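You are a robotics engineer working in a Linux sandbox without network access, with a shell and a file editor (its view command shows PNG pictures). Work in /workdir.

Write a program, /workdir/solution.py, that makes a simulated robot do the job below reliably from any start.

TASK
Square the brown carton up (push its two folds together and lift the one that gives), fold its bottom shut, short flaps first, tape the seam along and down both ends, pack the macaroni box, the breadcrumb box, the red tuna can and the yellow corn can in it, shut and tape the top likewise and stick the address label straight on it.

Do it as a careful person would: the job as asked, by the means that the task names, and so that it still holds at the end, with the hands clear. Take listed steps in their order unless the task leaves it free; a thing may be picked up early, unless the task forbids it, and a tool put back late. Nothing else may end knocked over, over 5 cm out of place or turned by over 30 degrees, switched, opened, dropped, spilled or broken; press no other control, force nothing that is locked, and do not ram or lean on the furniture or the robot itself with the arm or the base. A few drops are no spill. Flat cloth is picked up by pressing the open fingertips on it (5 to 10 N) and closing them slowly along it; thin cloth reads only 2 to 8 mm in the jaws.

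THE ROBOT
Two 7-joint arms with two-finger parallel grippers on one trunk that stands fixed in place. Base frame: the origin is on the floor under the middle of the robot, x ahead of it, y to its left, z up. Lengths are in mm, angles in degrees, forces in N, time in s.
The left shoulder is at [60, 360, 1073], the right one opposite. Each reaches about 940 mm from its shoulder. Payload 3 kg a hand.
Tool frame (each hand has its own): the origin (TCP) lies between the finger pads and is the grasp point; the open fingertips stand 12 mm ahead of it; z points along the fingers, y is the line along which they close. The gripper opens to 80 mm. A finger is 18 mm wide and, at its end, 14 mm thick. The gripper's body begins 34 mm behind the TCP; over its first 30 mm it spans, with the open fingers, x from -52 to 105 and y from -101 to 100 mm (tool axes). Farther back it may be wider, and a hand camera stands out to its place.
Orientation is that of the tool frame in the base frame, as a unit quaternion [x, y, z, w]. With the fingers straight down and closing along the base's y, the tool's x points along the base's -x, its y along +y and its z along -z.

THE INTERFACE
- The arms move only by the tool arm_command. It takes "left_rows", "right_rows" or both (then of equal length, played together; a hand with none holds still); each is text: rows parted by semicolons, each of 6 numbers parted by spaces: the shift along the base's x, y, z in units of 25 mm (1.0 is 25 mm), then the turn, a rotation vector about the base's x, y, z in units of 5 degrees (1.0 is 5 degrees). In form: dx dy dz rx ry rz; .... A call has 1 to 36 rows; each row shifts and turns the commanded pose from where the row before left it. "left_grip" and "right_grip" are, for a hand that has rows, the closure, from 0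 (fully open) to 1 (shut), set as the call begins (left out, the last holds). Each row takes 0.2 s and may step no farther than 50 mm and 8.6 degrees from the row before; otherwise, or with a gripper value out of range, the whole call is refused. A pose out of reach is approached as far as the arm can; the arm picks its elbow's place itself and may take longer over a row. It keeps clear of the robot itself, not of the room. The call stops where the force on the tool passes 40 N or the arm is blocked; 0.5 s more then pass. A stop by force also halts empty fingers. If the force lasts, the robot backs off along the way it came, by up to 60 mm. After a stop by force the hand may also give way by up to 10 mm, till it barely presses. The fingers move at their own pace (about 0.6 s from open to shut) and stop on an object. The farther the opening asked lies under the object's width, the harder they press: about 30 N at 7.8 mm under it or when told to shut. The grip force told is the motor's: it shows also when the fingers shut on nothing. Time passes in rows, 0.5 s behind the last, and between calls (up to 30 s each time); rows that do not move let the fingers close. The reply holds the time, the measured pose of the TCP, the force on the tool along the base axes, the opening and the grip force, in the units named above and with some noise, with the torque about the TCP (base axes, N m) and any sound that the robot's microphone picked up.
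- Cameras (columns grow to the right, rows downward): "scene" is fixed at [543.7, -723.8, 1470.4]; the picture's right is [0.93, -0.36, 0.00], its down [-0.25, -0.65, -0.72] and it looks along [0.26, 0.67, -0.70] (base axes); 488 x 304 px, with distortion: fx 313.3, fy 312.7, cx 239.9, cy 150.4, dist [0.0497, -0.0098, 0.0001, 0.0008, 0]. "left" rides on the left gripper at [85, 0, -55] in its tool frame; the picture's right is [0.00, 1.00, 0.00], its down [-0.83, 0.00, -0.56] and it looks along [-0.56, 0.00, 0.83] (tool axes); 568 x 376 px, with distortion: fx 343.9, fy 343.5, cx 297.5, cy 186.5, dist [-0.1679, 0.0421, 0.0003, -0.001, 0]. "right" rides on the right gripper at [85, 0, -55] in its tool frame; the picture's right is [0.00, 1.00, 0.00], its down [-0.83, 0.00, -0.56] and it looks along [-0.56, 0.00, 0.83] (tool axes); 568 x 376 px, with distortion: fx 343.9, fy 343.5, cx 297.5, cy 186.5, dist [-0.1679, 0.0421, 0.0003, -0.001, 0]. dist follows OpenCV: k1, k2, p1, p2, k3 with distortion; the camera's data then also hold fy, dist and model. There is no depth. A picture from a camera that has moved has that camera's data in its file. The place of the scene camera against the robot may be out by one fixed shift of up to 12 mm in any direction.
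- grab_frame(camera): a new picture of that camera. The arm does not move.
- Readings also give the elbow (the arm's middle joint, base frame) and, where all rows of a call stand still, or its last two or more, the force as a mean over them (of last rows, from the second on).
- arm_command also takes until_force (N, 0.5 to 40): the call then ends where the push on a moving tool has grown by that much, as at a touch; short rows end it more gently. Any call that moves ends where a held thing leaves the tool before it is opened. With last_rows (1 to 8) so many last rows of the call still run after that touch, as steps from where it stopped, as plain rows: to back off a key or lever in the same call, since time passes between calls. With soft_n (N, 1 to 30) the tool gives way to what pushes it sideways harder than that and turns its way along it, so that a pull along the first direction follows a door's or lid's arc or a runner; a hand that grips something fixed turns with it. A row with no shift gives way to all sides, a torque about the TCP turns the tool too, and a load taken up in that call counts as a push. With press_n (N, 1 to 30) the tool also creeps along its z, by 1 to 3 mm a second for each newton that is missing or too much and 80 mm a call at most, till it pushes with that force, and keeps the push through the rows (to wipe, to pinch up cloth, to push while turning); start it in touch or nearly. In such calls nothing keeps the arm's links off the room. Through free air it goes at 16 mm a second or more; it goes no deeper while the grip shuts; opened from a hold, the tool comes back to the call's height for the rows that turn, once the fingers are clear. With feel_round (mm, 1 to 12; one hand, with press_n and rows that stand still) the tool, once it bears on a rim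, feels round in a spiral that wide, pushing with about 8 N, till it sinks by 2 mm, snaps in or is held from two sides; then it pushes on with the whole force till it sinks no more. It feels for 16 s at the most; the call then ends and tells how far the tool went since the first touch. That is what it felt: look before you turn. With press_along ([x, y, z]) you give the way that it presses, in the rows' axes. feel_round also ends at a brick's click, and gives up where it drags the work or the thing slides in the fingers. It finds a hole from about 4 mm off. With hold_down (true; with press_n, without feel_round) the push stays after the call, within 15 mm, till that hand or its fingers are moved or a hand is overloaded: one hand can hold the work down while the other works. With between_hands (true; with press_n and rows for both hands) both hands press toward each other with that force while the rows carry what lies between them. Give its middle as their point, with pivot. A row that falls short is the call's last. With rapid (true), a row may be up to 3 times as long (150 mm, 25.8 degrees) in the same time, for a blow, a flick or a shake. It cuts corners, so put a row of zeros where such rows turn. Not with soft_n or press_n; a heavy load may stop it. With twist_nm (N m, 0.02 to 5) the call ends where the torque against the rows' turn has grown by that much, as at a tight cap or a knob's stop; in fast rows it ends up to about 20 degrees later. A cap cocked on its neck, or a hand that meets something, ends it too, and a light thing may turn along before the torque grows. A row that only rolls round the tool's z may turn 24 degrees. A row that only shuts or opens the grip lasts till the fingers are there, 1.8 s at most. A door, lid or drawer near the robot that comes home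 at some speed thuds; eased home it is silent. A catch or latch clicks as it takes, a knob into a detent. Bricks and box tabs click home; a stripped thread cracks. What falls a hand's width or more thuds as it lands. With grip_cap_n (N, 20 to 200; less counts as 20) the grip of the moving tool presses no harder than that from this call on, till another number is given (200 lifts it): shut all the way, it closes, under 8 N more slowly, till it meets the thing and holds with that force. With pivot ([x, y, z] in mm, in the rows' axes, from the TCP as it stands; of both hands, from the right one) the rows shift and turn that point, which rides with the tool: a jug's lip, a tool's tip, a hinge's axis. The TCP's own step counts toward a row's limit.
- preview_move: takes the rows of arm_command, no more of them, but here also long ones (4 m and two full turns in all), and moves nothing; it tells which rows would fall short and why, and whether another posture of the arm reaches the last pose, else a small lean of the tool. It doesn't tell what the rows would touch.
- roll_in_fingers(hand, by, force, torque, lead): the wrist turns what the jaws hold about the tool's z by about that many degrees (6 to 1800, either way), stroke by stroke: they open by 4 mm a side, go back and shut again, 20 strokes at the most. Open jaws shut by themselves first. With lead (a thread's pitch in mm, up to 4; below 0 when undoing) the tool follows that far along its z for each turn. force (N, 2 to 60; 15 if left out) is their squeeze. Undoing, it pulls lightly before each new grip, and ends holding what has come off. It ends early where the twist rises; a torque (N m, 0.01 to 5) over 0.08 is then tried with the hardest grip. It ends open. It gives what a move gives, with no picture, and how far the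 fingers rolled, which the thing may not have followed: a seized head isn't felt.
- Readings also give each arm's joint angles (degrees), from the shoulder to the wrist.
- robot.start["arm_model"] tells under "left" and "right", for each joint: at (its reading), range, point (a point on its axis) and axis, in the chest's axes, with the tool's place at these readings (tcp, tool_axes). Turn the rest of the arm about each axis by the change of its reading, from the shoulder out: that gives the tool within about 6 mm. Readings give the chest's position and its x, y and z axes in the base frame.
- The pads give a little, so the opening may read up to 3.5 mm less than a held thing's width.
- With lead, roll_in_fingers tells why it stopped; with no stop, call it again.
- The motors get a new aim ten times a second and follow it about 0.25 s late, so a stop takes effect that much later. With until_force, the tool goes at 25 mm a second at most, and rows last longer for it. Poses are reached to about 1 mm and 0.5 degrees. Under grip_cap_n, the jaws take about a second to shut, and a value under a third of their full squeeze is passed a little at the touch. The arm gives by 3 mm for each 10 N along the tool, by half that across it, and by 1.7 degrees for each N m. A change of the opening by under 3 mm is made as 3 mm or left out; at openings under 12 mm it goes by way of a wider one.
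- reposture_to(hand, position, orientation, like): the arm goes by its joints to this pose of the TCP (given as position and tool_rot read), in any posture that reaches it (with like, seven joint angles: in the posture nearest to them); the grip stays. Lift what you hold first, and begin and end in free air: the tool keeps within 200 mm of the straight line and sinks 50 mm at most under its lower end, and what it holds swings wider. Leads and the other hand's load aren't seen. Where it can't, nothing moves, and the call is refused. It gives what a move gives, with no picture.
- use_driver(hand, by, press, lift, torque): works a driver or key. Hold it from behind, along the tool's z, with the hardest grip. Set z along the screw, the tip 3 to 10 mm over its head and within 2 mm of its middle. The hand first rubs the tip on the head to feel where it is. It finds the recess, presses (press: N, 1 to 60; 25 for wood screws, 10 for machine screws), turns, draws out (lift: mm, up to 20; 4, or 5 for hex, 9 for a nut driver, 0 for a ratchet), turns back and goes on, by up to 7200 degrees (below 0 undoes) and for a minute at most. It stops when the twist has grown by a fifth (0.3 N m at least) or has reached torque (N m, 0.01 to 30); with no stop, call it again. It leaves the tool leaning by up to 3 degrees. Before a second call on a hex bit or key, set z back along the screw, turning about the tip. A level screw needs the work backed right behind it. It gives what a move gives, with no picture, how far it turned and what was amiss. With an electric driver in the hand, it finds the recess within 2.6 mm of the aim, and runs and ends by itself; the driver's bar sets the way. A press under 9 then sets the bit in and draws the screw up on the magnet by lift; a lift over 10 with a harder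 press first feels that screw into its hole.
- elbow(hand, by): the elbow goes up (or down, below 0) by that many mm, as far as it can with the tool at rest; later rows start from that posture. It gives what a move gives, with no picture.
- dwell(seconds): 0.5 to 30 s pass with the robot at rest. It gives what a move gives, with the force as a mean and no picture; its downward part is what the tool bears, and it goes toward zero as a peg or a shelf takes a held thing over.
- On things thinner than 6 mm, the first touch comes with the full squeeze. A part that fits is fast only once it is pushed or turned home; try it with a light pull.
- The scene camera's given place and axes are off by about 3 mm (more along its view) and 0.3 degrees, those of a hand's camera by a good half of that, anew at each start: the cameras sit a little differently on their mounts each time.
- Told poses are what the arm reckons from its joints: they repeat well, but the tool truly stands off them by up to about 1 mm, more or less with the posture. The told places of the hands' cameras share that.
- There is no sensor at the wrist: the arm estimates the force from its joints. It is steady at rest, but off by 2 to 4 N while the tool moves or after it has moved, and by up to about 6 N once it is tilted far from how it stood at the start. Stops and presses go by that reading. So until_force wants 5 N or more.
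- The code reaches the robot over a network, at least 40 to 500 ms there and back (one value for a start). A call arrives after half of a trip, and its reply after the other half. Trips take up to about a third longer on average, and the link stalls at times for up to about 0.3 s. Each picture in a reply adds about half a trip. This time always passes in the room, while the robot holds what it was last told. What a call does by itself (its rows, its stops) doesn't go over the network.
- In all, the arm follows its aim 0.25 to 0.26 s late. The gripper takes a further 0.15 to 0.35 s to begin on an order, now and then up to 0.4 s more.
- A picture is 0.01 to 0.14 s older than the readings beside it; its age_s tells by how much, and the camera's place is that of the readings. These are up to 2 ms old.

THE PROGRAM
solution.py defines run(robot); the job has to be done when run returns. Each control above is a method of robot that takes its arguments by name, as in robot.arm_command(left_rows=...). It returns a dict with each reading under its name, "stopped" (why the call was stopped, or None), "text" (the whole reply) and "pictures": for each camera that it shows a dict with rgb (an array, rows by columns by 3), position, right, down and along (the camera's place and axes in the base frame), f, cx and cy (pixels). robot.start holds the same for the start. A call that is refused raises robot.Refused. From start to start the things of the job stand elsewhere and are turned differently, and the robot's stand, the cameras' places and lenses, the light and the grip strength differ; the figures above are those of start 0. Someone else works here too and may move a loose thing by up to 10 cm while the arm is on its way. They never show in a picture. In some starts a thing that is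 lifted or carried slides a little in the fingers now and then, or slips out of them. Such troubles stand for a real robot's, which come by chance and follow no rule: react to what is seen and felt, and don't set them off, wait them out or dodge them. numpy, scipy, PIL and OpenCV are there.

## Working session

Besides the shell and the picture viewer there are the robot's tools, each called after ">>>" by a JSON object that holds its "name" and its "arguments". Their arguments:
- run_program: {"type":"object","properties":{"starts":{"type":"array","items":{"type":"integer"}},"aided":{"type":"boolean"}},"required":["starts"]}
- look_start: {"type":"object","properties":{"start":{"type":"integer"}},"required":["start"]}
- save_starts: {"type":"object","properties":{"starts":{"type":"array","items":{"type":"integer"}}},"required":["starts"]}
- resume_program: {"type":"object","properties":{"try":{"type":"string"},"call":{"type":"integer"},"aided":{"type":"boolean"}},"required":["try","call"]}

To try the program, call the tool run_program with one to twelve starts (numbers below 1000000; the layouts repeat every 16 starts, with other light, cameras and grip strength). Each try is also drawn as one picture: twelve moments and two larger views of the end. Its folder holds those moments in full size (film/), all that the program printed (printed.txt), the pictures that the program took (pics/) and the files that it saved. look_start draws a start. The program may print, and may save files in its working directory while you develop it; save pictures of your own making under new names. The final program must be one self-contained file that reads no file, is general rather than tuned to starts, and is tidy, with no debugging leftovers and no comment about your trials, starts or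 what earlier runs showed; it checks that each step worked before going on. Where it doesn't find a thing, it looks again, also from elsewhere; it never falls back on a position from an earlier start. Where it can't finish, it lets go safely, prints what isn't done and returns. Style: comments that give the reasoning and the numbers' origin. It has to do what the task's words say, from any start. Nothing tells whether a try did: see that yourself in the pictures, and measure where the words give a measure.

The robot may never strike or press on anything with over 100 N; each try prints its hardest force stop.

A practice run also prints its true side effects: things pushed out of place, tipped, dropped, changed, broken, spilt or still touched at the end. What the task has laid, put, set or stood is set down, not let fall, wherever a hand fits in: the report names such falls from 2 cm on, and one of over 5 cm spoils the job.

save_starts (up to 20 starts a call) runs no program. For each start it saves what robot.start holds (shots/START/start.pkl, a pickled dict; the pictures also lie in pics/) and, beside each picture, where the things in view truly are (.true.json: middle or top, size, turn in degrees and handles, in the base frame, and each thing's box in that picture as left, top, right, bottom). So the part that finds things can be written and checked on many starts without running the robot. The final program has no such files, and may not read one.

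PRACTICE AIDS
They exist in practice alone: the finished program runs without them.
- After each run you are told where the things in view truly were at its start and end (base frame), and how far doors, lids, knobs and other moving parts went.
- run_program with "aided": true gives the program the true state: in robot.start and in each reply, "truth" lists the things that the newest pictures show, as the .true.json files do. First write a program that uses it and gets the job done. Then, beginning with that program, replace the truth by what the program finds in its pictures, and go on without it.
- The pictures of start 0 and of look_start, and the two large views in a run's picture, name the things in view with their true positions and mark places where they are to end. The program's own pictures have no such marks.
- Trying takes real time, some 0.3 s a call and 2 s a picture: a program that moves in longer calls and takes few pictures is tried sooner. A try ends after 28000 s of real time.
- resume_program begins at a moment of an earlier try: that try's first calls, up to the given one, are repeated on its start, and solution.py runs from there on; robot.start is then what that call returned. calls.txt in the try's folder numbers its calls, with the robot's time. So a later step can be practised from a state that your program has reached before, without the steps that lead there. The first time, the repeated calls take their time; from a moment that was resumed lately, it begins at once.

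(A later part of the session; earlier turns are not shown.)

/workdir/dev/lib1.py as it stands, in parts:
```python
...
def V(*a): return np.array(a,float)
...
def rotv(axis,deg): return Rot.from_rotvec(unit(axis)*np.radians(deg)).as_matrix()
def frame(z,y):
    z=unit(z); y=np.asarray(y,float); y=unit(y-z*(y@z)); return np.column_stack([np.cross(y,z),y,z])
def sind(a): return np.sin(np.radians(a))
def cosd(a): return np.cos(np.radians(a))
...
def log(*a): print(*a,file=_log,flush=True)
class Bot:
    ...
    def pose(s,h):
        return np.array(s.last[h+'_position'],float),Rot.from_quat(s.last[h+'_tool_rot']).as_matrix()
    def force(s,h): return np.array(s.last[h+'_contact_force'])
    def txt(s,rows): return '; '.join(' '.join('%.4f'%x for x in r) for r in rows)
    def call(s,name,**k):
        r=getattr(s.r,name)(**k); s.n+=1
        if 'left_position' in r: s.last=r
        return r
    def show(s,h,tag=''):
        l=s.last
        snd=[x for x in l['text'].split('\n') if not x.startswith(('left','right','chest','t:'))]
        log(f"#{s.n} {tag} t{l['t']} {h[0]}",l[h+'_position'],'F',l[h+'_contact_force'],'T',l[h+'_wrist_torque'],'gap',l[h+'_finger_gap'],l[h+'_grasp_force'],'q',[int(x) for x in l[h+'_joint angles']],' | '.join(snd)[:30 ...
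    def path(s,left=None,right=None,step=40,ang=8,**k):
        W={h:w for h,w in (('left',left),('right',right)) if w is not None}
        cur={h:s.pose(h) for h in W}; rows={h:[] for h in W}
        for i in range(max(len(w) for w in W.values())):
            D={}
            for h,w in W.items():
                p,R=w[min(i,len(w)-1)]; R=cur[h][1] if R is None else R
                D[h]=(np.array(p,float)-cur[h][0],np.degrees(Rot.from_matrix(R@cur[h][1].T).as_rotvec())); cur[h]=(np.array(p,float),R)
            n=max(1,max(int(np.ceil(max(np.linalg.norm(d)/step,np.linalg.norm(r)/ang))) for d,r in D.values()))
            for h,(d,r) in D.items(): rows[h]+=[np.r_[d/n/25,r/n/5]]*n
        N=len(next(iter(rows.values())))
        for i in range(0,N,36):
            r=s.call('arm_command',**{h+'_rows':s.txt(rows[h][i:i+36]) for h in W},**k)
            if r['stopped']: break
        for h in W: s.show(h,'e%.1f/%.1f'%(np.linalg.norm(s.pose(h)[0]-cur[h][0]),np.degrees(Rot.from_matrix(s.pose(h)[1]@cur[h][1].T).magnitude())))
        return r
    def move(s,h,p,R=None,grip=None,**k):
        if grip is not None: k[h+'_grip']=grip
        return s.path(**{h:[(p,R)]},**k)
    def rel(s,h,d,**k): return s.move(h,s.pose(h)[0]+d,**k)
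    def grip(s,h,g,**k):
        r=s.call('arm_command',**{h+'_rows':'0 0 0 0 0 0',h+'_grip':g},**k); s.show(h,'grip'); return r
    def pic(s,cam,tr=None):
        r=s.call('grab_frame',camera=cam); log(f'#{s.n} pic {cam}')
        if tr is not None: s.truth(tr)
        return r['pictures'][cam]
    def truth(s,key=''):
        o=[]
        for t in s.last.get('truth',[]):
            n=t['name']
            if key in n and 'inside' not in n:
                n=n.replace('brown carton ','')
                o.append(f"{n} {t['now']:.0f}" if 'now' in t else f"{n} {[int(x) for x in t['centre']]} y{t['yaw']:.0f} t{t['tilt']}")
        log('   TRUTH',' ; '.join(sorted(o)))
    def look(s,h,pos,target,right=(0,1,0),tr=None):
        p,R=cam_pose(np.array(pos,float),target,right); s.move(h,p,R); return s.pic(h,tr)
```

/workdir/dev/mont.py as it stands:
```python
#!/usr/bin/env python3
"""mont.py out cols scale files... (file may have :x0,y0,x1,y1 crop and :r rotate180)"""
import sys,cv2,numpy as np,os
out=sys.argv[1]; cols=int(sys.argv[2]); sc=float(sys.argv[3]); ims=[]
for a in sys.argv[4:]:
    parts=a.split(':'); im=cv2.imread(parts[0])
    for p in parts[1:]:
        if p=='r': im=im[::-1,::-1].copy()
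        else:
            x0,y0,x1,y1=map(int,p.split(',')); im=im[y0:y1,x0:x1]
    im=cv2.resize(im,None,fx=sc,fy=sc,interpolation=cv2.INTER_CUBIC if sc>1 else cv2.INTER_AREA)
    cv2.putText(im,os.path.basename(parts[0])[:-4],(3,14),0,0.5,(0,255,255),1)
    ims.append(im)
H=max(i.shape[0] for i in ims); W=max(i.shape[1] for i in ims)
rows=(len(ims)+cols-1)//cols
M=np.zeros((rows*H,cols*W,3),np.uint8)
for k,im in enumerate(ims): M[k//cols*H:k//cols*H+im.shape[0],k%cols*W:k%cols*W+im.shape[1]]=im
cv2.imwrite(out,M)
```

View /tmp/a.png

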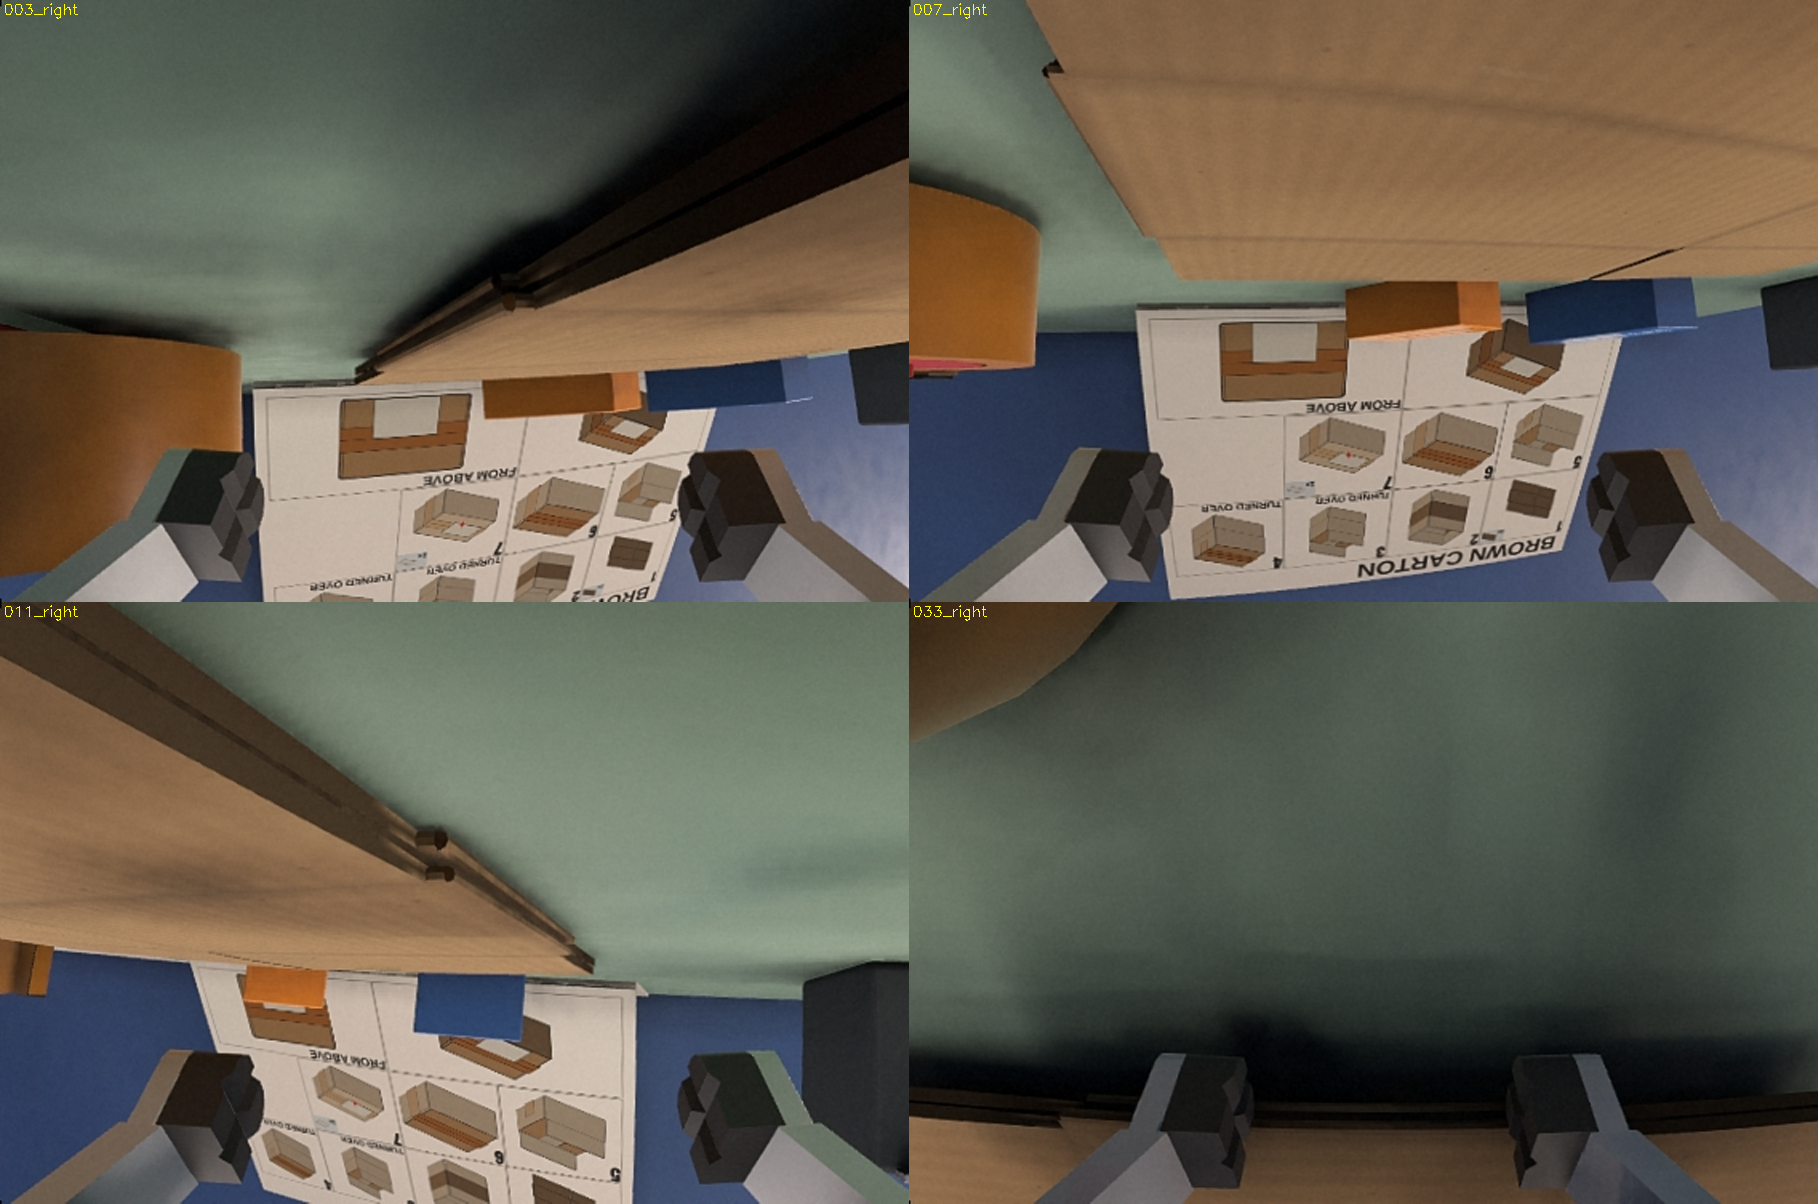

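```bash
cd /workdir/dev && python3 - <<'E'
s=open('lib1.py').read()
s=s.replace("cur={h:s.pose(h) for h in W}; rows","cur={h:s.aim[h] for h in W}; rows")
s=s.replace("""            if r['stopped']: break
        for h in W: s.show""","""            if r['stopped']: break
        note=[x for x in r['text'].split('\\n') if not x.startswith(('left','right','chest','t:'))]
        for h in W: s.aim[h]=cur[h]
        if r['stopped'] or 'press_n' in k or 'soft_n' in k: s.sync()
        elif any('short' in x or 'reach' in x for x in note): s.sync(*W)
        for h in W: s.show""")
s=s.replace("    def force(s,h)","    def sync(s,*hs):\n        for h in hs or s.aim: s.aim[h]=s.pose(h)\n    def force(s,h)")
s=s.replace("s.move(h,s.pose(h)[0]+d,**k)","s.move(h,s.aim[h][0]+d,**k)")
s=s.replace("' | '.join(snd)[:300])","' | '.join(snd).replace('the force on the tool changed by as much as was asked; the commanded pose now lies on the row\\'s line, as far along as the tool got','UF')[:300])")
open('lib1.py','w').write(s)
E
cat > e6.py <<'E'
def run(robot):
    b=Bot(robot)
    yl=-15; yr=-385; x=723
    RL=frame(-Z,X); RR=frame(-Z,-X)
    b.path(left=[(V(x,yl+16,800),RL)],right=[(V(x-10,yr-15,800),RR)],left_grip=0.4,right_grip=0.4)
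    b.path(left=[(V(x,yl+16,759),RL)],right=[(V(x-10,yr-15,766),RR)],step=10)
    b.rel('right',Y*20,step=3); b.show('left')
    for i in range(8):
        b.rel('right',V(0,5,0),step=3); b.show('left')
        if i%2: b.pic('right','wall')
        if b.last['stopped']: break
    for i in range(4):
        b.rel('right',V(0,3,6),step=3); b.show('left')
        b.pic('right','carton')
E
cat lib1.py e6.py > ../solution.py
```

```text
(no output)
```

>>> {"name": "run_program", "arguments": {"starts": [11], "aided": true}}

```text
start 11: the program ran to its end; ended at 22 s after 23 calls; force stops 2, the hardest at 42 N; side effects: kit carton is still touched; kit carton right is still touched; kit carton left is still touched; picture: runs/007_start11/film.png
truly, at the start (base frame, mm): brown carton middle [723.0, -125.0, 752.0], turned -90.0 degrees; macaroni box middle [917.0, -98.0, 770.0], turned 162.0 degrees; brown carton inside top [678.0, -125.0, 828.0], turned -90.0 degrees; breadcrumb box middle [922.0, -239.0, 767.0], turned 145.0 degrees; red tuna can middle [578.0, 109.0, 769.0], turned 2.0 degrees; yellow corn can middle [645.0, 199.0, 771.0], turned 38.0 degrees; address label middle [848.0, 145.0, 825.0], turned -90.0 degrees; brown carton back bottom flap middle [634.0, -275.0, 761.0], turned to 0.0 degrees (shut 90.0, open 0.0); brown carton back wall middle [723.0, -275.0, 761.0], turned to 178.0 degrees (shut 90.0, open 0.0); brown carton front bottom flap middle [634.0, -125.0, 752.0], turned to 0.0 degrees (shut 90.0, open 0.0); brown carton left bottom flap middle [638.0, -90.0, 758.0], turned to 0.0 degrees (shut 90.0, open 0.0); brown carton back top flap middle [812.0, -275.0, 761.0], turned to 0.0 degrees (shut 90.0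, open 0.0); brown carton left wall middle [723.0, -90.0, 758.0], turned to 2.0 degrees (shut 90.0, open 0.0); red tape gun middle [747.0, -496.0, 779.0], turned 10.0 degrees; brown carton front top flap middle [812.0, -125.0, 752.0], turned to 0.0 degrees (shut 90.0, open 0.0); label feeder middle [874.0, 145.0, 787.0], turned -90.0 degrees
truly, at the end (base frame, mm): brown carton middle [727.0, -92.0, 759.0], turned -91.0 degrees; macaroni box middle [917.0, -98.0, 770.0], turned 162.0 degrees; brown carton inside top [682.0, -87.0, 835.0], turned -91.0 degrees; breadcrumb box middle [922.0, -239.0, 767.0], turned 145.0 degrees; red tuna can middle [578.0, 109.0, 769.0], turned 2.0 degrees; yellow corn can middle [645.0, 199.0, 771.0], turned 38.0 degrees; address label middle [848.0, 145.0, 825.0], turned -90.0 degrees; brown carton left wall middle [727.0, -57.0, 763.0], turned to 2.0 degrees (shut 90.0, open 0.0); brown carton right wall middle [724.0, -277.0, 773.0], turned to 2.0 degrees (shut 90.0, open 0.0); brown carton right bottom flap middle [639.0, -276.0, 773.0], turned to -0.0 degrees (shut 90.0, open 0.0); brown carton left top flap middle [812.0, -58.0, 763.0], turned to 0.0 degrees (shut 90.0, open 0.0); brown carton back wall middle [725.0, -241.0, 777.0], turned to 178.0 degrees (shut 90.0, open 0.0); brown carton left bottom flap middle [642.0, -56.0, 763.0], turned to 0.0 degrees (shut 90.0, open 0.0); brown carton right top flap middle [809.0, -278.0, 773.0], turned to -0.0 degrees (shut 90.0, open 0.0); red tape gun middle [747.0, -496.0, 779.0], turned 10.0 degrees; brown carton back bottom flap middle [636.0, -240.0, 777.0], turned to 0.0 degrees (shut 90.0, open 0.0)
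truly, parts that move: brown carton back bottom flap turns from 90 (shut) to 0 (open) degrees: 0 at the start, 0 to 0 on the way, 0 at the end; brown carton back wall turns from 90 (shut) to 0 (open) degrees: 178 at the start, 178 to 178 on the way, 178 at the end; brown carton front bottom flap turns from 90 (shut) to 0 (open) degrees: 0 at the start, 0 to 0 on the way, 0 at the end; brown carton left bottom flap turns from 90 (shut) to 0 (open) degrees: 0 at the start, 0 to 0 on the way, 0 at the end; brown carton back top flap turns from 90 (shut) to 0 (open) degrees: 0 at the start, 0 to 0 on the way, 0 at the end; brown carton left wall turns from 90 (shut) to 0 (open) degrees: 2 at the start, 2 to 2 on the way, 2 at the end; brown carton front top flap turns from 90 (shut) to 0 (open) degrees: 0 at the start, 0 to 0 on the way, 0 at the end; brown carton left top flap turns from 90 (shut) to 0 (open) degrees: 0 at the start, 0 to 0 on the way, 0 at the end
```

```bash
cd /workdir; D=$(dev/last); cut -c1-200 $D/log.txt | sed 's/ gap.*\]//'
```

```text
#1 e0.5/0.3 t3.1 l [722.7, 1.3, 800.2] F [0.6, 0.2, -0.8] T [0.04, 0.01, 0.07] 
#1 e0.8/0.3 t3.1 r [713.1, -400.8, 800.1] F [-0.3, -1.1, 1.0] T [0.01, -0.04, -0.11] 
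#2 e3.4/0.2 t5.0 l [724.0, 1.0, 762.3] F [0.1, 0.3, 1.1] T [-0.05, -0.15, -0.01] stops so far: 1, the hardest at 40 N | stopped in row 5 (left hand): the 
#2 e1.4/0.3 t5.0 r [713.4, -399.7, 767.3] F [-0.3, -1.5, 0.5] T [0.19, 0.03, -0.04] stops so far: 1, the hardest at 40 N | stopped in row 5 (left hand): 
#3 e3.5/0.2 t7.0 r [713.5, -383.2, 767.5] F [-0.4, -8.1, -0.6] T [-0.02, -0.05, 0.05] stops so far: 1, the hardest at 40 N
#3  t7.0 l [724.5, 3.7, 762.0] F [-0.7, 4.4, 2.6] T [0.02, -0.14, -0.05] stops so far: 1, the hardest at 40 N
#4 e6.3/0.4 t8.1 r [713.2, -381.0, 767.4] F [-0.6, -12.4, -0.2] T [-0.05, -0.12, 0.09] stops so far: 1, the hardest at 40 N
#4  t8.1 l [725.0, 5.8, 762.1] F [-0.5, 8.2, 3.3] T [0.02, -0.08, -0.19] stops so far: 1, the hardest at 40 N
#5 e8.9/0.5 t9.1 r [713.0, -378.6, 767.4] F [-0.6, -17.5, 1.7] T [-0.07, -0.18, 0.13] stops so far: 1, the hardest at 40 N
#5  t9.1 l [725.5, 7.9, 762.2] F [-0.6, 12.8, 2.3] T [0.01, -0.14, -0.22] stops so far: 1, the hardest at 40 N
#6 pic right
   TRUTH back wall 178 ; left wall 2
#7 e11.8/0.6 t10.3 r [713.0, -376.5, 767.3] F [-0.5, -21.0, 1.2] T [-0.19, -0.13, 0.09] stops so far: 1, the hardest at 40 N
#7  t10.3 l [725.8, 9.9, 762.2] F [-0.9, 15.7, 1.6] T [0.12, -0.21, -0.22] stops so far: 1, the hardest at 40 N
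#8 e13.8/0.7 t11.3 r [713.6, -373.5, 767.3] F [-1.0, -25.5, 2.4] T [-0.15, -0.18, 0.11] stops so far: 1, the hardest at 40 N
#8  t11.3 l [726.3, 12.9, 762.4] F [-1.2, 21.0, 2.7] T [0.15, -0.28, -0.27] stops so far: 1, the hardest at 40 N
#9 pic right
   TRUTH back wall 178 ; left wall 2 ; right wall 2
#10 e16.5/0.9 t12.5 r [713.2, -371.2, 767.4] F [-0.9, -29.9, 3.1] T [-0.23, 0.03, 0.12] stops so far: 1, the hardest at 40 N
#10  t12.5 l [727.0, 14.8, 762.1] F [-1.6, 25.1, 3.8] T [0.19, -0.37, -0.37] stops so far: 1, the hardest at 40 N
#11 e19.2/0.9 t13.6 r [713.3, -368.9, 767.4] F [-1.7, -34.5, 2.7] T [-0.38, -0.16, 0.16] stops so far: 1, the hardest at 40 N
#11  t13.6 l [727.4, 17.1, 762.2] F [-1.5, 29.3, 3.9] T [0.22, -0.43, -0.45] stops so far: 1, the hardest at 40 N
#12 pic right
   TRUTH back wall 178 ; left wall 2 ; right wall 2
#13 e22.1/1.2 t14.7 r [713.1, -366.8, 767.5] F [-1.1, -37.2, 3.1] T [-0.29, -0.02, 0.06] stops so far: 1, the hardest at 40 N
#13  t14.7 l [728.1, 19.4, 762.2] F [-0.7, 32.8, 2.2] T [0.37, -0.44, -0.5] stops so far: 1, the hardest at 40 N
#14 e26.0/1.3 t15.8 r [713.6, -365.7, 767.7] F [-0.5, -2.2, 0.5] T [-0.11, 0.03, -0.08] stops so far: 2, the hardest at 42 N | stopped in row 2 (right han
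#14  t15.8 l [728.3, 20.7, 762.5] F [-0.5, 0.7, -0.6] T [0.03, -0.12, 0.01] stops so far: 2, the hardest at 42 N | stopped in row 2 (right hand): the forc
#15 pic right
   TRUTH back wall 178 ; left wall 2 ; right wall 2
#16 e2.1/0.2 t17.2 r [712.9, -364.6, 773.1] F [-0.1, -4.7, -0.2] T [-0.07, -0.05, -0.13] stops so far: 2, the hardest at 42 N
#16  t17.2 l [728.6, 21.8, 762.4] F [-0.7, 3.0, 0.1] T [0.05, -0.13, -0.09] stops so far: 2, the hardest at 42 N
#17 pic right
   TRUTH back bottom flap 0 ; back wall 178 ; brown carton [726, -97, 753] y-91 t1 ; left bottom flap 0 ; left top flap 0 ; left wall 2 ; right bottom flap -0 ; right top flap -0 ; right wall 2
#18 e3.1/0.2 t18.6 r [713.4, -362.6, 778.6] F [0.4, -7.5, -0.3] T [-0.04, 0.08, -0.07] stops so far: 2, the hardest at 42 N
#18  t18.6 l [729.1, 23.4, 762.2] F [-0.8, 5.4, 0.3] T [0.09, -0.2, -0.11] stops so far: 2, the hardest at 42 N
#19 pic right
   TRUTH back bottom flap 0 ; back wall 178 ; brown carton [726, -95, 755] y-91 t2 ; left bottom flap 0 ; left top flap 0 ; left wall 2 ; right bottom flap -0 ; right top flap -0 ; right wall 2
#20 e4.4/0.3 t19.9 r [713.4, -361.0, 784.6] F [-0.2, -9.6, -0.2] T [-0.19, -0.22, -0.13] stops so far: 2, the hardest at 42 N
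#20  t19.9 l [729.3, 24.5, 762.4] F [-1.3, 8.1, 1.2] T [0.07, -0.18, -0.18] stops so far: 2, the hardest at 42 N
#21 pic right
   TRUTH back bottom flap 0 ; back wall 178 ; brown carton [727, -94, 757] y-91 t3 ; left bottom flap 0 ; left top flap 0 ; left wall 2 ; right bottom flap -0 ; right top flap -0 ; right wall 2
#22 e5.6/0.5 t21.3 r [712.6, -359.2, 791.2] F [-0.3, -13.1, 0.3] T [-0.11, -0.06, -0.16] stops so far: 2, the hardest at 42 N
#22  t21.3 l [729.7, 25.7, 762.3] F [-1.9, 11.1, 1.1] T [0.06, -0.27, -0.24] stops so far: 2, the hardest at 42 N
#23 pic right
   TRUTH back bottom flap 0 ; back wall 178 ; brown carton [727, -92, 759] y-91 t4 ; left bottom flap 0 ; left top flap 0 ; left wall 2 ; right bottom flap -0 ; right top flap -0 ; right wall 2
```

```bash
cd /workdir/dev && sed -i "s/{t\['now'\]:.0f}/{t['now']:.1f}/; s/if not x.startswith(('left','right','chest','t:'))\]/if not x.startswith(('left','right','chest','t:','stops so far'))]/" lib1.py && cat > e7.py <<'E'
def run(robot):
    b=Bot(robot)
    yl=-15; yr=-385; x=723
    def RL(t): return rotv(X,-t)@frame(-Z,X)
    def RR(t): return rotv(X,t)@frame(-Z,-X)
    def P(y,R,tip,sgn):  # TCP so that the fingertip's inner corner is at y, lowest corner at height tip
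        c=12*R[:,2]-9*R[:,0]; low=min((12*R[:,2]+s*9*R[:,0])[2] for s in (1,-1))
        return V(x,y-c[1],750+tip-low)
    b.path(left=[(V(x,yl+16,800),RL(0))],right=[(V(x-10,yr-15,800),RR(0))],left_grip=0.4,right_grip=0.4)
    for tl,tr,zr in ((6,0,8.5),(6,0,10),(6,-8,3),(6,8,3),(12,0,9),(12,-8,3),(12,12,5),(-6,8,3)):
        log('== trial',tl,tr,zr)
        pl=P(yl+7,RL(tl),0.6,1); pr=P(yr-7,RR(tr),zr,-1)
        b.path(left=[(pl+Z*4,RL(tl)),(pl,RL(tl))],right=[(pr+Z*4,RR(tr)),(pr,RR(tr))],step=10)
        b.path(left=[(pl-Y*21,RL(tl))],right=[(pr+Y*21,RR(tr))],step=4)
        b.pic('right','wall')
        if abs(b.force('right')[1])<15: break
        b.path(left=[(pl-Y*21,RL(tl))],right=[(pr+Y*22+Z*12,RR(tr))],step=3)
        b.pic('right','wall')
        b.path(left=[(pl-Y*21,RL(tl)),(pl,RL(tl))],right=[(pr+Y*21,RR(tr)),(pr,RR(tr))],step=5)
        b.pic('right')
        t={t['name']:t for t in b.last['truth']}
        if 'brown carton back wall' in t:
            yr=t['brown carton back wall']['centre'][1]-110; yl=yr+370
        log(yr)
E
cat lib1.py e7.py > ../solution.py
```

```text
(no output)
```

>>> {"name": "run_program", "arguments": {"starts": [11], "aided": true}}

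```text
start 11: the program ran to its end; ended at 52 s after 46 calls; force stops 0; side effects: kit carton is still touched; kit carton back is still touched; kit carton left is still touched; kit tape gun is still touched; picture: runs/008_start11/film.png
truly, at the start (base frame, mm): brown carton middle [723.0, -125.0, 752.0], turned -90.0 degrees; macaroni box middle [917.0, -98.0, 770.0], turned 162.0 degrees; brown carton inside top [678.0, -125.0, 828.0], turned -90.0 degrees; breadcrumb box middle [922.0, -239.0, 767.0], turned 145.0 degrees; red tuna can middle [578.0, 109.0, 769.0], turned 2.0 degrees; yellow corn can middle [645.0, 199.0, 771.0], turned 38.0 degrees; address label middle [848.0, 145.0, 825.0], turned -90.0 degrees; brown carton back bottom flap middle [634.0, -275.0, 761.0], turned to 0.0 degrees (shut 90.0, open 0.0); brown carton back wall middle [723.0, -275.0, 761.0], turned to 178.0 degrees (shut 90.0, open 0.0); brown carton front bottom flap middle [634.0, -125.0, 752.0], turned to 0.0 degrees (shut 90.0, open 0.0); brown carton left bottom flap middle [638.0, -90.0, 758.0], turned to 0.0 degrees (shut 90.0, open 0.0); brown carton back top flap middle [812.0, -275.0, 761.0], turned to 0.0 degrees (shut 90.0, open 0.0); brown carton left wall middle [723.0, -90.0, 758.0], turned to 2.0 degrees (shut 90.0, open 0.0); red tape gun middle [747.0, -496.0, 779.0], turned 10.0 degrees; brown carton front top flap middle [812.0, -125.0, 752.0], turned to 0.0 degrees (shut 90.0, open 0.0); label feeder middle [874.0, 145.0, 787.0], turned -90.0 degrees
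truly, at the end (base frame, mm): brown carton middle [723.0, -130.0, 753.0], turned -90.0 degrees; macaroni box middle [917.0, -98.0, 770.0], turned 162.0 degrees; brown carton inside top [678.0, -131.0, 830.0], turned -90.0 degrees; breadcrumb box middle [922.0, -239.0, 767.0], turned 145.0 degrees; red tuna can middle [578.0, 109.0, 769.0], turned 2.0 degrees; yellow corn can middle [645.0, 199.0, 771.0], turned 38.0 degrees; address label middle [848.0, 145.0, 825.0], turned -90.0 degrees; brown carton right wall middle [721.0, -315.0, 753.0], turned to 2.0 degrees (shut 90.0, open 0.0); brown carton left wall middle [723.0, -95.0, 760.0], turned to 2.0 degrees (shut 90.0, open 0.0); brown carton back wall middle [722.0, -280.0, 760.0], turned to 178.0 degrees (shut 90.0, open 0.0); red tape gun middle [750.0, -485.0, 779.0], turned 7.0 degrees; brown carton right bottom flap middle [636.0, -314.0, 753.0], turned to 0.0 degrees (shut 90.0, open 0.0); brown carton left top flap middle [808.0, -95.0, 760.0], turned to 0.0 degrees (shut 90.0, open 0.0); brown carton left bottom flap middle [638.0, -94.0, 760.0], turned to 0.0 degrees (shut 90.0, open 0.0); brown carton back top flap middle [810.0, -280.0, 760.0], turned to 0.0 degrees (shut 90.0, open 0.0); brown carton back bottom flap middle [633.0, -279.0, 760.0], turned to 0.0 degrees (shut 90.0, open 0.0)
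truly, parts that move: brown carton back bottom flap turns from 90 (shut) to 0 (open) degrees: 0 at the start, 0 to 0 on the way, 0 at the end; brown carton back wall turns from 90 (shut) to 0 (open) degrees: 178 at the start, 172.8 to 178 on the way, 178 at the end; brown carton front bottom flap turns from 90 (shut) to 0 (open) degrees: 0 at the start, 0 to 0 on the way, 0 at the end; brown carton left bottom flap turns from 90 (shut) to 0 (open) degrees: 0 at the start, 0 to 0 on the way, 0 at the end; brown carton back top flap turns from 90 (shut) to 0 (open) degrees: 0 at the start, 0 to 0 on the way, 0 at the end; brown carton left wall turns from 90 (shut) to 0 (open) degrees: 2 at the start, 2 to 7.2 on the way, 2 at the end; brown carton front top flap turns from 90 (shut) to 0 (open) degrees: 0 at the start, 0 to 0.1 on the way, 0.1 at the end; brown carton left top flap turns from 90 (shut) to 0 (open) degrees: 0 at the start, 0 to 0 on the way, 0 at the end
```

```bash
cd /workdir; D=$(dev/last); cut -c1-200 $D/log.txt | sed 's/ T \[.*\]//' | grep -v pic
```

```text
#1 e0.7/0.2 t3.7 l [722.8, 1.5, 800.5] F [0.4, 0.3, -0.4] 
#1 e1.8/0.2 t3.7 r [713.1, -398.2, 800.3] F [0.1, -1.2, 0.9] 
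== trial 6 0 8.5
#2 e1.6/0.2 t6.1 l [723.5, 2.6, 764.9] F [0.5, -0.8, 0.1] 
#2 e0.5/0.2 t6.1 r [723.0, -400.5, 770.6] F [0.2, -0.9, 1.1] 
#3 e13.3/0.8 t7.9 l [726.9, -6.1, 764.5] F [-1.3, 23.5, 3.2] 
#3 e13.3/1.1 t7.9 r [723.2, -393.3, 770.7] F [0.6, -24.0, 1.1] 
   TRUTH back wall 178.0 ; left wall 2.0
#5 e13.4/0.9 t9.7 l [727.0, -6.0, 764.5] F [-0.9, 23.4, 3.2] 
#5 e13.3/1.1 t9.7 r [723.3, -392.1, 784.6] F [0.1, -24.8, 2.1] 
   TRUTH back wall 172.8 ; left wall 7.2 ; right wall 7.2
#7 e0.5/0.1 t12.1 l [723.4, 2.0, 763.7] F [0.2, -0.6, -1.6] 
#7 e1.0/0.1 t12.1 r [722.8, -400.0, 770.5] F [-0.9, -0.6, 0.7] 
-384.0
== trial 6 0 10
#9 e1.4/0.1 t13.3 l [723.5, 3.5, 764.7] F [-0.9, 0.3, -0.8] 
#9 e0.5/0.1 t13.3 r [722.9, -399.5, 772.0] F [-0.9, -0.5, 0.7] 
#10 e13.2/0.8 t15.1 l [726.6, -5.1, 764.6] F [-1.4, 25.1, 2.2] 
#10 e13.2/1.0 t15.1 r [722.8, -392.2, 772.5] F [-0.8, -24.3, -0.3] 
   TRUTH back wall 177.9 ; left wall 2.1 ; right wall 2.1
#12 e13.5/0.8 t16.9 l [726.7, -4.9, 764.7] F [-1.2, 25.4, 2.0] 
#12 e13.2/1.1 t16.9 r [723.6, -391.1, 785.6] F [-1.1, -24.9, 1.8] 
   TRUTH back wall 173.0 ; left wall 7.1 ; right wall 7.1
#14 e1.2/0.1 t19.2 l [723.3, 3.3, 764.6] F [-0.1, 0.0, -1.7] 
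#14 e0.6/0.2 t19.2 r [722.9, -399.4, 772.2] F [0.4, -0.6, -0.1] 
-384.0
== trial 6 -8 3
#16 e1.0/0.0 t20.6 l [723.4, 3.4, 764.4] F [-0.3, -1.1, -1.6] 
#16 e1.1/0.0 t20.6 r [722.9, -397.1, 766.2] F [0.9, -0.7, 0.6] 
#17 e13.2/0.9 t22.4 l [727.0, -5.3, 764.7] F [-2.5, 23.2, 3.4] 
#17 e14.3/0.8 t22.4 r [722.7, -391.5, 766.7] F [0.4, -25.4, 0.7] 
   TRUTH back wall 178.0 ; left wall 2.0 ; right wall 2.0
#19 e13.4/0.9 t24.2 l [727.2, -5.1, 764.6] F [-1.8, 23.2, 2.7] 
#19 e14.5/0.8 t24.2 r [722.4, -390.7, 777.9] F [0.7, -27.5, 0.9] 
   TRUTH back wall 178.0 ; left wall 2.0 ; right wall 2.0
#21 e0.9/0.1 t26.6 l [723.2, 3.2, 764.4] F [0.2, -0.9, -0.8] 
#21 e0.5/0.0 t26.6 r [723.3, -397.9, 766.4] F [0.4, -1.4, 0.4] 
-383.0
== trial 6 8 3
#23 e1.4/0.1 t28.1 l [723.1, 5.3, 764.3] F [0.0, -0.8, -0.8] 
#23 e1.6/0.5 t28.1 r [723.4, -400.1, 767.6] F [-3.0, 0.9, 4.1] 
#24 e13.0/0.8 t29.9 l [726.2, -4.3, 764.7] F [-2.2, 22.9, 1.2] 
#24 e13.5/0.9 t29.9 r [723.1, -393.0, 767.6] F [-1.6, -24.4, 0.8] 
   TRUTH back wall 178.0 ; left wall 2.0 ; right wall 2.0
#26 e13.3/0.8 t31.6 l [726.5, -4.0, 764.7] F [-1.8, 23.7, 0.9] 
#26 e13.7/1.1 t31.6 r [722.9, -392.3, 778.9] F [-0.4, -24.9, -0.1] 
   TRUTH back wall 178.0 ; left wall 2.0 ; right wall 2.0
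#28 e1.6/0.1 t34.0 l [723.9, 4.6, 764.7] F [0.2, -0.6, -2.1] 
#28 e2.2/0.5 t34.0 r [723.7, -399.4, 767.8] F [-1.3, 0.6, 3.0] 
-383.0
== trial 12 0 9
#30 e0.9/0.1 t35.3 l [723.5, 5.2, 764.9] F [-1.1, -1.1, -1.1] 
#30 e0.9/0.3 t35.3 r [722.2, -398.7, 771.0] F [0.4, -1.2, 0.1] 
#31 e13.7/0.8 t37.1 l [727.2, -2.7, 764.3] F [-1.2, 23.3, 0.0] 
#31 e12.7/1.2 t37.1 r [722.5, -390.7, 771.5] F [1.0, -26.3, 0.4] 
   TRUTH back wall 177.9 ; left wall 2.1 ; right wall 2.1
#33 e13.9/0.8 t38.9 l [726.9, -2.4, 764.2] F [-0.2, 22.3, -0.5] 
#33 e12.5/1.0 t38.9 r [723.6, -389.4, 784.3] F [0.1, -23.9, 1.4] 
   TRUTH back wall 173.0 ; left wall 7.0 ; right wall 7.0
#35 e1.1/0.1 t41.3 l [723.0, 5.5, 765.3] F [-0.7, 0.3, -1.3] 
#35 e1.5/0.3 t41.3 r [723.1, -397.5, 771.0] F [-1.1, 0.2, 0.9] 
-382.0
== trial 12 -8 3
#37 e1.2/0.1 t42.6 l [723.5, 7.0, 765.0] F [-0.6, 0.0, -1.3] 
#37 e0.8/0.2 t42.6 r [723.0, -395.4, 766.2] F [1.2, -1.4, 1.1] 
#38 e14.6/0.8 t44.4 l [727.1, -0.7, 764.1] F [-0.1, 25.7, -1.7] 
#38 e13.0/0.8 t44.4 r [723.3, -388.2, 766.3] F [1.5, -25.8, 1.1] 
   TRUTH back wall 178.0 ; left wall 2.0 ; right wall 2.0
#40 e14.7/0.9 t46.2 l [727.0, -0.6, 764.0] F [0.2, 25.6, -2.3] 
#40 e13.6/1.0 t46.2 r [722.6, -387.8, 777.7] F [1.5, -26.4, 0.9] 
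   TRUTH back wall 178.0 ; left wall 2.0 ; right wall 2.0
#42 e0.9/0.0 t48.6 l [723.1, 6.4, 765.1] F [0.2, -0.3, -1.0] 
#42 e1.2/0.2 t48.6 r [722.8, -395.1, 766.3] F [0.7, -0.7, 1.4] 
-380.0
== trial 12 12 5
#44 e1.3/0.0 t50.3 l [723.1, 9.2, 765.1] F [0.4, 0.9, -1.5] 
#44 e5.4/1.4 t50.3 r [724.9, -397.9, 773.6] F [-2.7, 0.9, 8.1] 
#45 e6.0/0.1 t52.1 l [725.5, -7.8, 766.7] F [-0.4, 10.3, 2.7] 
#45 e7.0/0.8 t52.1 r [724.6, -380.8, 774.4] F [-1.1, -7.1, 8.7] 
   TRUTH back wall 178.0 ; left wall 2.0 ; right wall 2.0
```

```bash
cd /workdir/dev && cat > e8.py <<'E'
def run(robot):
    b=Bot(robot)
    yl=-15; yr=-385; x=715
    def RL(t): return rotv(X,-t)@frame(-Z,X)
    def RR(t): return rotv(X,t)@frame(-Z,-X)
    def P(y,R,tip):  # TCP so that the fingertip's inner corner is at y, lowest corner at height tip
        c=12*R[:,2]-9*R[:,0]; low=min((12*R[:,2]+s*9*R[:,0])[2] for s in (1,-1))
        return V(x,y-c[1],750+tip-low)
    b.path(left=[(V(x,yl+16,800),RL(0))],right=[(V(x,yr-15,800),RR(0))],left_grip=0.4,right_grip=0.4)
    tl,tr,zr=9,0,9
    pl=P(yl+7,RL(tl),0.6); pr=P(yr-7,RR(tr),zr)
    b.path(left=[(pl+Z*4,RL(tl)),(pl,RL(tl))],right=[(pr+Z*4,RR(tr)),(pr,RR(tr))],step=10)
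    b.path(left=[(pl-Y*21,RL(tl))],right=[(pr+Y*21,RR(tr))],step=4)
    def arc(ts):
        L=[];Rr=[]
        for t in ts:
            pre=np.interp(t,[8,25,40],[14,3,0]); low=np.interp(t,[12,45],[0,15])
            L.append((pl-Y*(7+pre),RL(tl))); Rr.append((pr+Y*(7+pre+150*(1-cosd(t)))+Z*(150*(sind(t)-sind(2))-low),RR(tr)))
        b.path(left=L,right=Rr,step=10)
    arc(range(4,16,2)); b.pic('right','wall')
    arc(range(16,31,2)); b.pic('right','wall')
    arc(range(32,51,3)); b.pic('right','wall'); b.pic('left','wall')
    b.rel('right',V(0,-50,0),step=5); b.pic('right','wall')
    b.call('dwell',seconds=5); b.pic('right','carton')
    b.rel('right',V(0,50,0),step=5); b.pic('right','wall')
    arc(range(52,66,3)); b.pic('right','carton'); b.pic('left','wall')
    b.rel('right',V(0,-70,0),step=5); b.pic('right','carton')
E
cat lib1.py e8.py > ../solution.py
```

```text
(no output)
```

>>> {"name": "run_program", "arguments": {"starts": [11], "aided": true}}

```text
start 11: the program ran to its end; ended at 30 s after 21 calls; force stops 0; side effects: none; picture: runs/009_start11/film.png
truly, at the start (base frame, mm): brown carton middle [723.0, -125.0, 752.0], turned -90.0 degrees; macaroni box middle [917.0, -98.0, 770.0], turned 162.0 degrees; brown carton inside top [678.0, -125.0, 828.0], turned -90.0 degrees; breadcrumb box middle [922.0, -239.0, 767.0], turned 145.0 degrees; red tuna can middle [578.0, 109.0, 769.0], turned 2.0 degrees; yellow corn can middle [645.0, 199.0, 771.0], turned 38.0 degrees; address label middle [848.0, 145.0, 825.0], turned -90.0 degrees; brown carton back bottom flap middle [634.0, -275.0, 761.0], turned to 0.0 degrees (shut 90.0, open 0.0); brown carton back wall middle [723.0, -275.0, 761.0], turned to 178.0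 degrees (shut 90.0, open 0.0); brown carton front bottom flap middle [634.0, -125.0, 752.0], turned to 0.0 degrees (shut 90.0, open 0.0); brown carton left bottom flap middle [638.0, -90.0, 758.0], turned to 0.0 degrees (shut 90.0, open 0.0); brown carton back top flap middle [812.0, -275.0, 761.0], turned to 0.0 degrees (shut 90.0, open 0.0); brown carton left wall middle [723.0, -90.0, 758.0], turned to 2.0 degrees (shut 90.0, open 0.0); red tape gun middle [747.0, -496.0, 779.0], turned 10.0 degrees; brown carton front top flap middle [812.0, -125.0, 752.0], turned to 0.0 degrees (shut 90.0, open 0.0); label feeder middle [874.0, 145.0, 787.0], turned -90.0 degrees
truly, at the end (base frame, mm): brown carton middle [723.0, -126.0, 752.0], turned -90.0 degrees; macaroni box middle [917.0, -98.0, 770.0], turned 162.0 degrees; brown carton inside top [678.0, -126.0, 828.0], turned -90.0 degrees; breadcrumb box middle [922.0, -239.0, 767.0], turned 145.0 degrees; red tuna can middle [578.0, 109.0, 769.0], turned 2.0 degrees; yellow corn can middle [645.0, 199.0, 771.0], turned 38.0 degrees; address label middle [848.0, 145.0, 825.0], turned -90.0 degrees; brown carton left wall middle [723.0, -89.0, 770.0], turned to 11.1 degrees (shut 90.0, open 0.0); brown carton left bottom flap middle [638.0, -89.0, 770.0], turned to 0.0 degrees (shut 90.0, open 0.0); brown carton left top flap middle [808.0, -89.0, 770.0], turned to 0.0 degrees (shut 90.0, open 0.0); brown carton right wall middle [723.0, -310.0, 766.0], turned to 11.1 degrees (shut 90.0, open 0.0); brown carton back wall middle [723.0, -273.0, 785.0], turned to 168.9 degrees (shut 90.0, open 0.0); brown carton front bottom flap middle [634.0, -126.0, 752.0], turned to 0.0 degrees (shut 90.0, open 0.0); brown carton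 front top flap middle [812.0, -126.0, 752.0], turned to 0.0 degrees (shut 90.0, open 0.0); brown carton right bottom flap middle [638.0, -310.0, 766.0], turned to -0.0 degrees (shut 90.0, open 0.0); red tape gun middle [747.0, -496.0, 779.0], turned 10.0 degrees
truly, parts that move: brown carton back bottom flap turns from 90 (shut) to 0 (open) degrees: 0 at the start, 0 to 0 on the way, 0 at the end; brown carton back wall turns from 90 (shut) to 0 (open) degrees: 178 at the start, 135.8 to 178 on the way, 168.9 at the end; brown carton front bottom flap turns from 90 (shut) to 0 (open) degrees: 0 at the start, 0 to 0 on the way, 0 at the end; brown carton left bottom flap turns from 90 (shut) to 0 (open) degrees: 0 at the start, 0 to 0 on the way, 0 at the end; brown carton back top flap turns from 90 (shut) to 0 (open) degrees: 0 at the start, 0 to 0 on the way, 0 at the end; brown carton left wall turns from 90 (shut) to 0 (open) degrees: 2 at the start, 2 to 44.2 on the way, 11.1 at the end; brown carton front top flap turns from 90 (shut) to 0 (open) degrees: 0 at the start, 0 to 0 on the way, 0 at the end; brown carton left top flap turns from 90 (shut) to 0 (open) degrees: 0 at the start, 0 to 0 on the way, 0 at the end
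```

```bash
cd /workdir; D=$(dev/last); cut -c1-200 $D/log.txt | sed 's/ T \[.*\]//' | grep -v pic;  dev/mont.py /tmp/a.png 4 0.7 $(ls $D/pics/*.png | tail -8)
```

```text
#1 e0.9/0.4 t3.1 l [714.9, 1.5, 800.7] F [0.5, 0.3, -0.5] 
#1 e0.8/0.2 t3.1 r [715.7, -399.7, 800.1] F [-0.1, -0.9, 0.7] 
#2 e1.2/0.2 t4.8 l [715.0, 2.7, 765.1] F [-0.1, 0.1, -0.7] 
#2 e0.8/0.2 t4.8 r [715.7, -400.7, 771.3] F [-0.1, -1.5, 0.5] 
#3 e12.7/1.0 t6.6 l [717.9, -5.9, 764.1] F [-3.9, 24.5, 2.6] 
#3 e13.2/1.1 t6.6 r [715.5, -393.1, 772.1] F [1.0, -24.5, -0.6] 
#4 e9.4/0.8 t8.4 l [717.6, -5.3, 764.1] F [-1.5, 16.7, -0.6] 
#4 e9.4/0.9 t8.4 r [715.7, -388.6, 803.0] F [1.4, -17.9, 2.3] 
   TRUTH back wall 165.9 ; left wall 14.1
#6 e4.1/0.4 t10.7 l [716.0, -2.3, 764.0] F [-1.2, 6.2, -3.2] 
#6 e3.5/0.4 t10.7 r [715.9, -375.2, 833.5] F [-0.6, -7.5, 0.9] 
   TRUTH back wall 153.3 ; left wall 26.7 ; right wall 26.7
#8 e5.1/0.6 t12.9 l [715.8, 0.8, 763.6] F [-1.4, 9.0, -2.6] 
#8 e7.6/0.5 t12.9 r [716.7, -346.2, 870.3] F [-0.8, -12.6, 8.3] 
   TRUTH back wall 135.9 ; left wall 44.2 ; right wall 44.2
   TRUTH back wall 135.9 ; left wall 44.2 ; right wall 44.2
#11 e0.6/0.2 t15.9 r [714.8, -389.9, 865.7] F [-0.6, -0.2, 0.1] 
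   TRUTH back wall 168.9 ; left wall 11.1 ; right wall 11.1
   TRUTH back wall 168.9 ; brown carton [723, -126, 752] y-90 t0 ; front bottom flap 0.0 ; front top flap 0.0 ; left bottom flap 0.0 ; left top flap 0.0 ; left wall 11.1 ; right bottom flap -0.0 ; rig
#15 e1.2/0.2 t24.5 r [715.1, -339.2, 865.8] F [0.6, -1.5, 0.1] 
   TRUTH back wall 168.9 ; left wall 11.1 ; right wall 11.1
#17 e1.1/0.2 t26.3 l [714.9, -4.2, 765.0] F [-0.7, 0.3, -1.7] 
#17 e1.2/0.2 t26.3 r [715.5, -309.1, 886.4] F [0.6, -1.6, 0.8] 
   TRUTH back bottom flap 0.0 ; back top flap 0.0 ; back wall 168.9 ; brown carton [723, -126, 752] y-90 t0 ; front bottom flap 0.0 ; left bottom flap 0.0 ; left top flap 0.0 ; left wall 11.1 ; right 
   TRUTH back wall 168.9 ; left wall 11.1 ; right wall 11.1
#20 e1.0/0.2 t30.0 r [715.5, -379.0, 886.1] F [0.0, -0.9, 0.5] 
   TRUTH back wall 168.9 ; brown carton [723, -126, 752] y-90 t0 ; front bottom flap 0.0 ; front top flap 0.0 ; left bottom flap 0.0 ; left top flap 0.0 ; left wall 11.1 ; right bottom flap -0.0 ; rig
```

View /tmp/a.png

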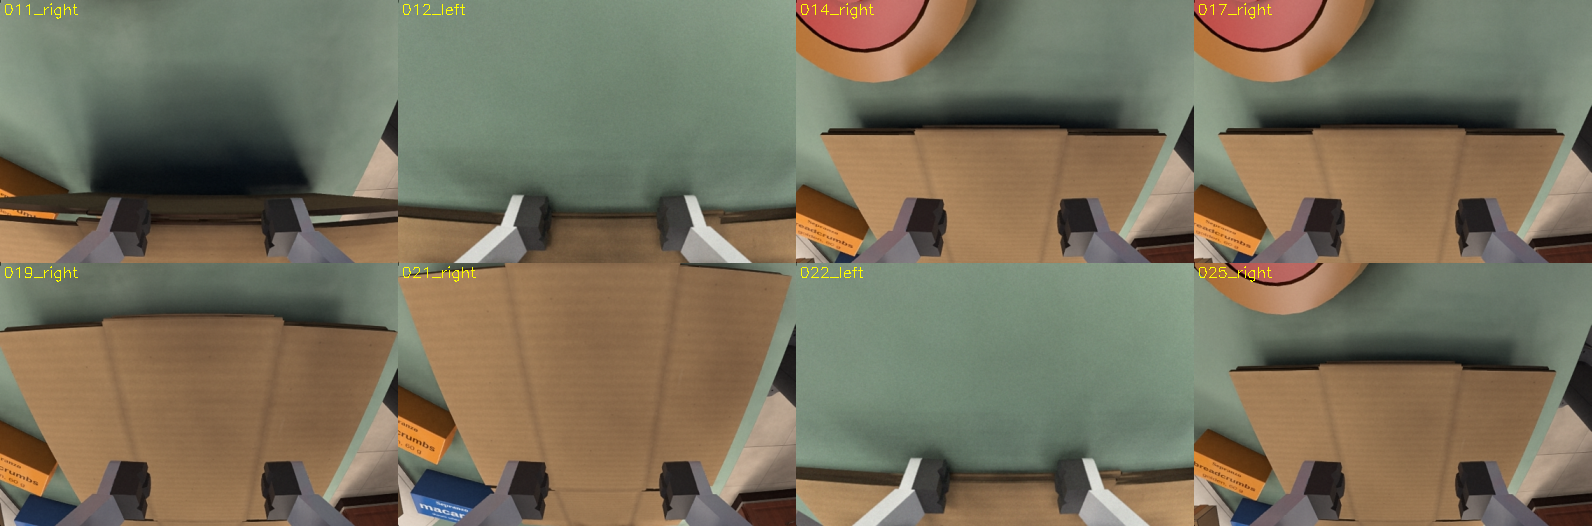

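```bash
cd /workdir/dev && cat > e9.py <<'E'
def run(robot):
    b=Bot(robot)
    a=np.radians(10); gx=np.array([np.cos(a),np.sin(a),0]); gy=np.array([-np.sin(a),np.cos(a),0])
    G=48
    H=np.array([658,-530,779.])+gx*G
    R=frame([0,0,-1],gy)
    b.path(right=[(H+Z*80,R),(H,R)]); b.grip('right',1)
    b.move('right',H+Z*150,R,step=25)
    roller=V(-(236-G),-34,0)
    def gun(p,beta):
        R=frame(Y,V(sind(beta),0,cosd(beta))); return np.array(p,float)-R@roller,R
    y=-250
    b.path(right=[(V(620,-400,1000),R),gun((810,y,830),55)])
    # left hand pins the carton and watches
    RL=rotv(X,-15)@frame(-Z,X)
    b.move('left',V(723,-60,800),RL,grip=0)
    b.move('left',V(723,-60,765),RL,until_force=8)
    b.rel('left',-Z*1)
    b.pic('left'); 
    b.path(right=[gun((810,y,785),55)])
    b.path(right=[gun((810,y,765),55)],until_force=5,step=3)
    p,R=b.pose('right'); z=(p+R@roller)[2]; log('roller',p+R@roller)
    b.pic('left')
    for x,dz in ((790,2),(760,4),(730,6),(700,6)):
        b.path(right=[gun((x,y,z-dz),55)],step=8); b.show('left')
        b.pic('left','gun')
    b.path(right=[gun((690,y,z+25),55)],step=8); b.pic('left','gun')
    for be in (80,100,115):
        b.path(right=[gun((690,y,z+25),be)],step=15,ang=4); b.pic('left','gun')
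    b.path(right=[gun((660,y,z+25),115)],step=8); b.pic('left','gun')
    b.path(right=[gun((660,y,z+80),115)],step=8); b.pic('left','gun')
    b.rel('left',Z*100); b.look('left',V(700,-100,950),V(740,y,760),right=(-1,0,0))
E
cat lib1.py e9.py > ../solution.py
```

```text
(no output)
```

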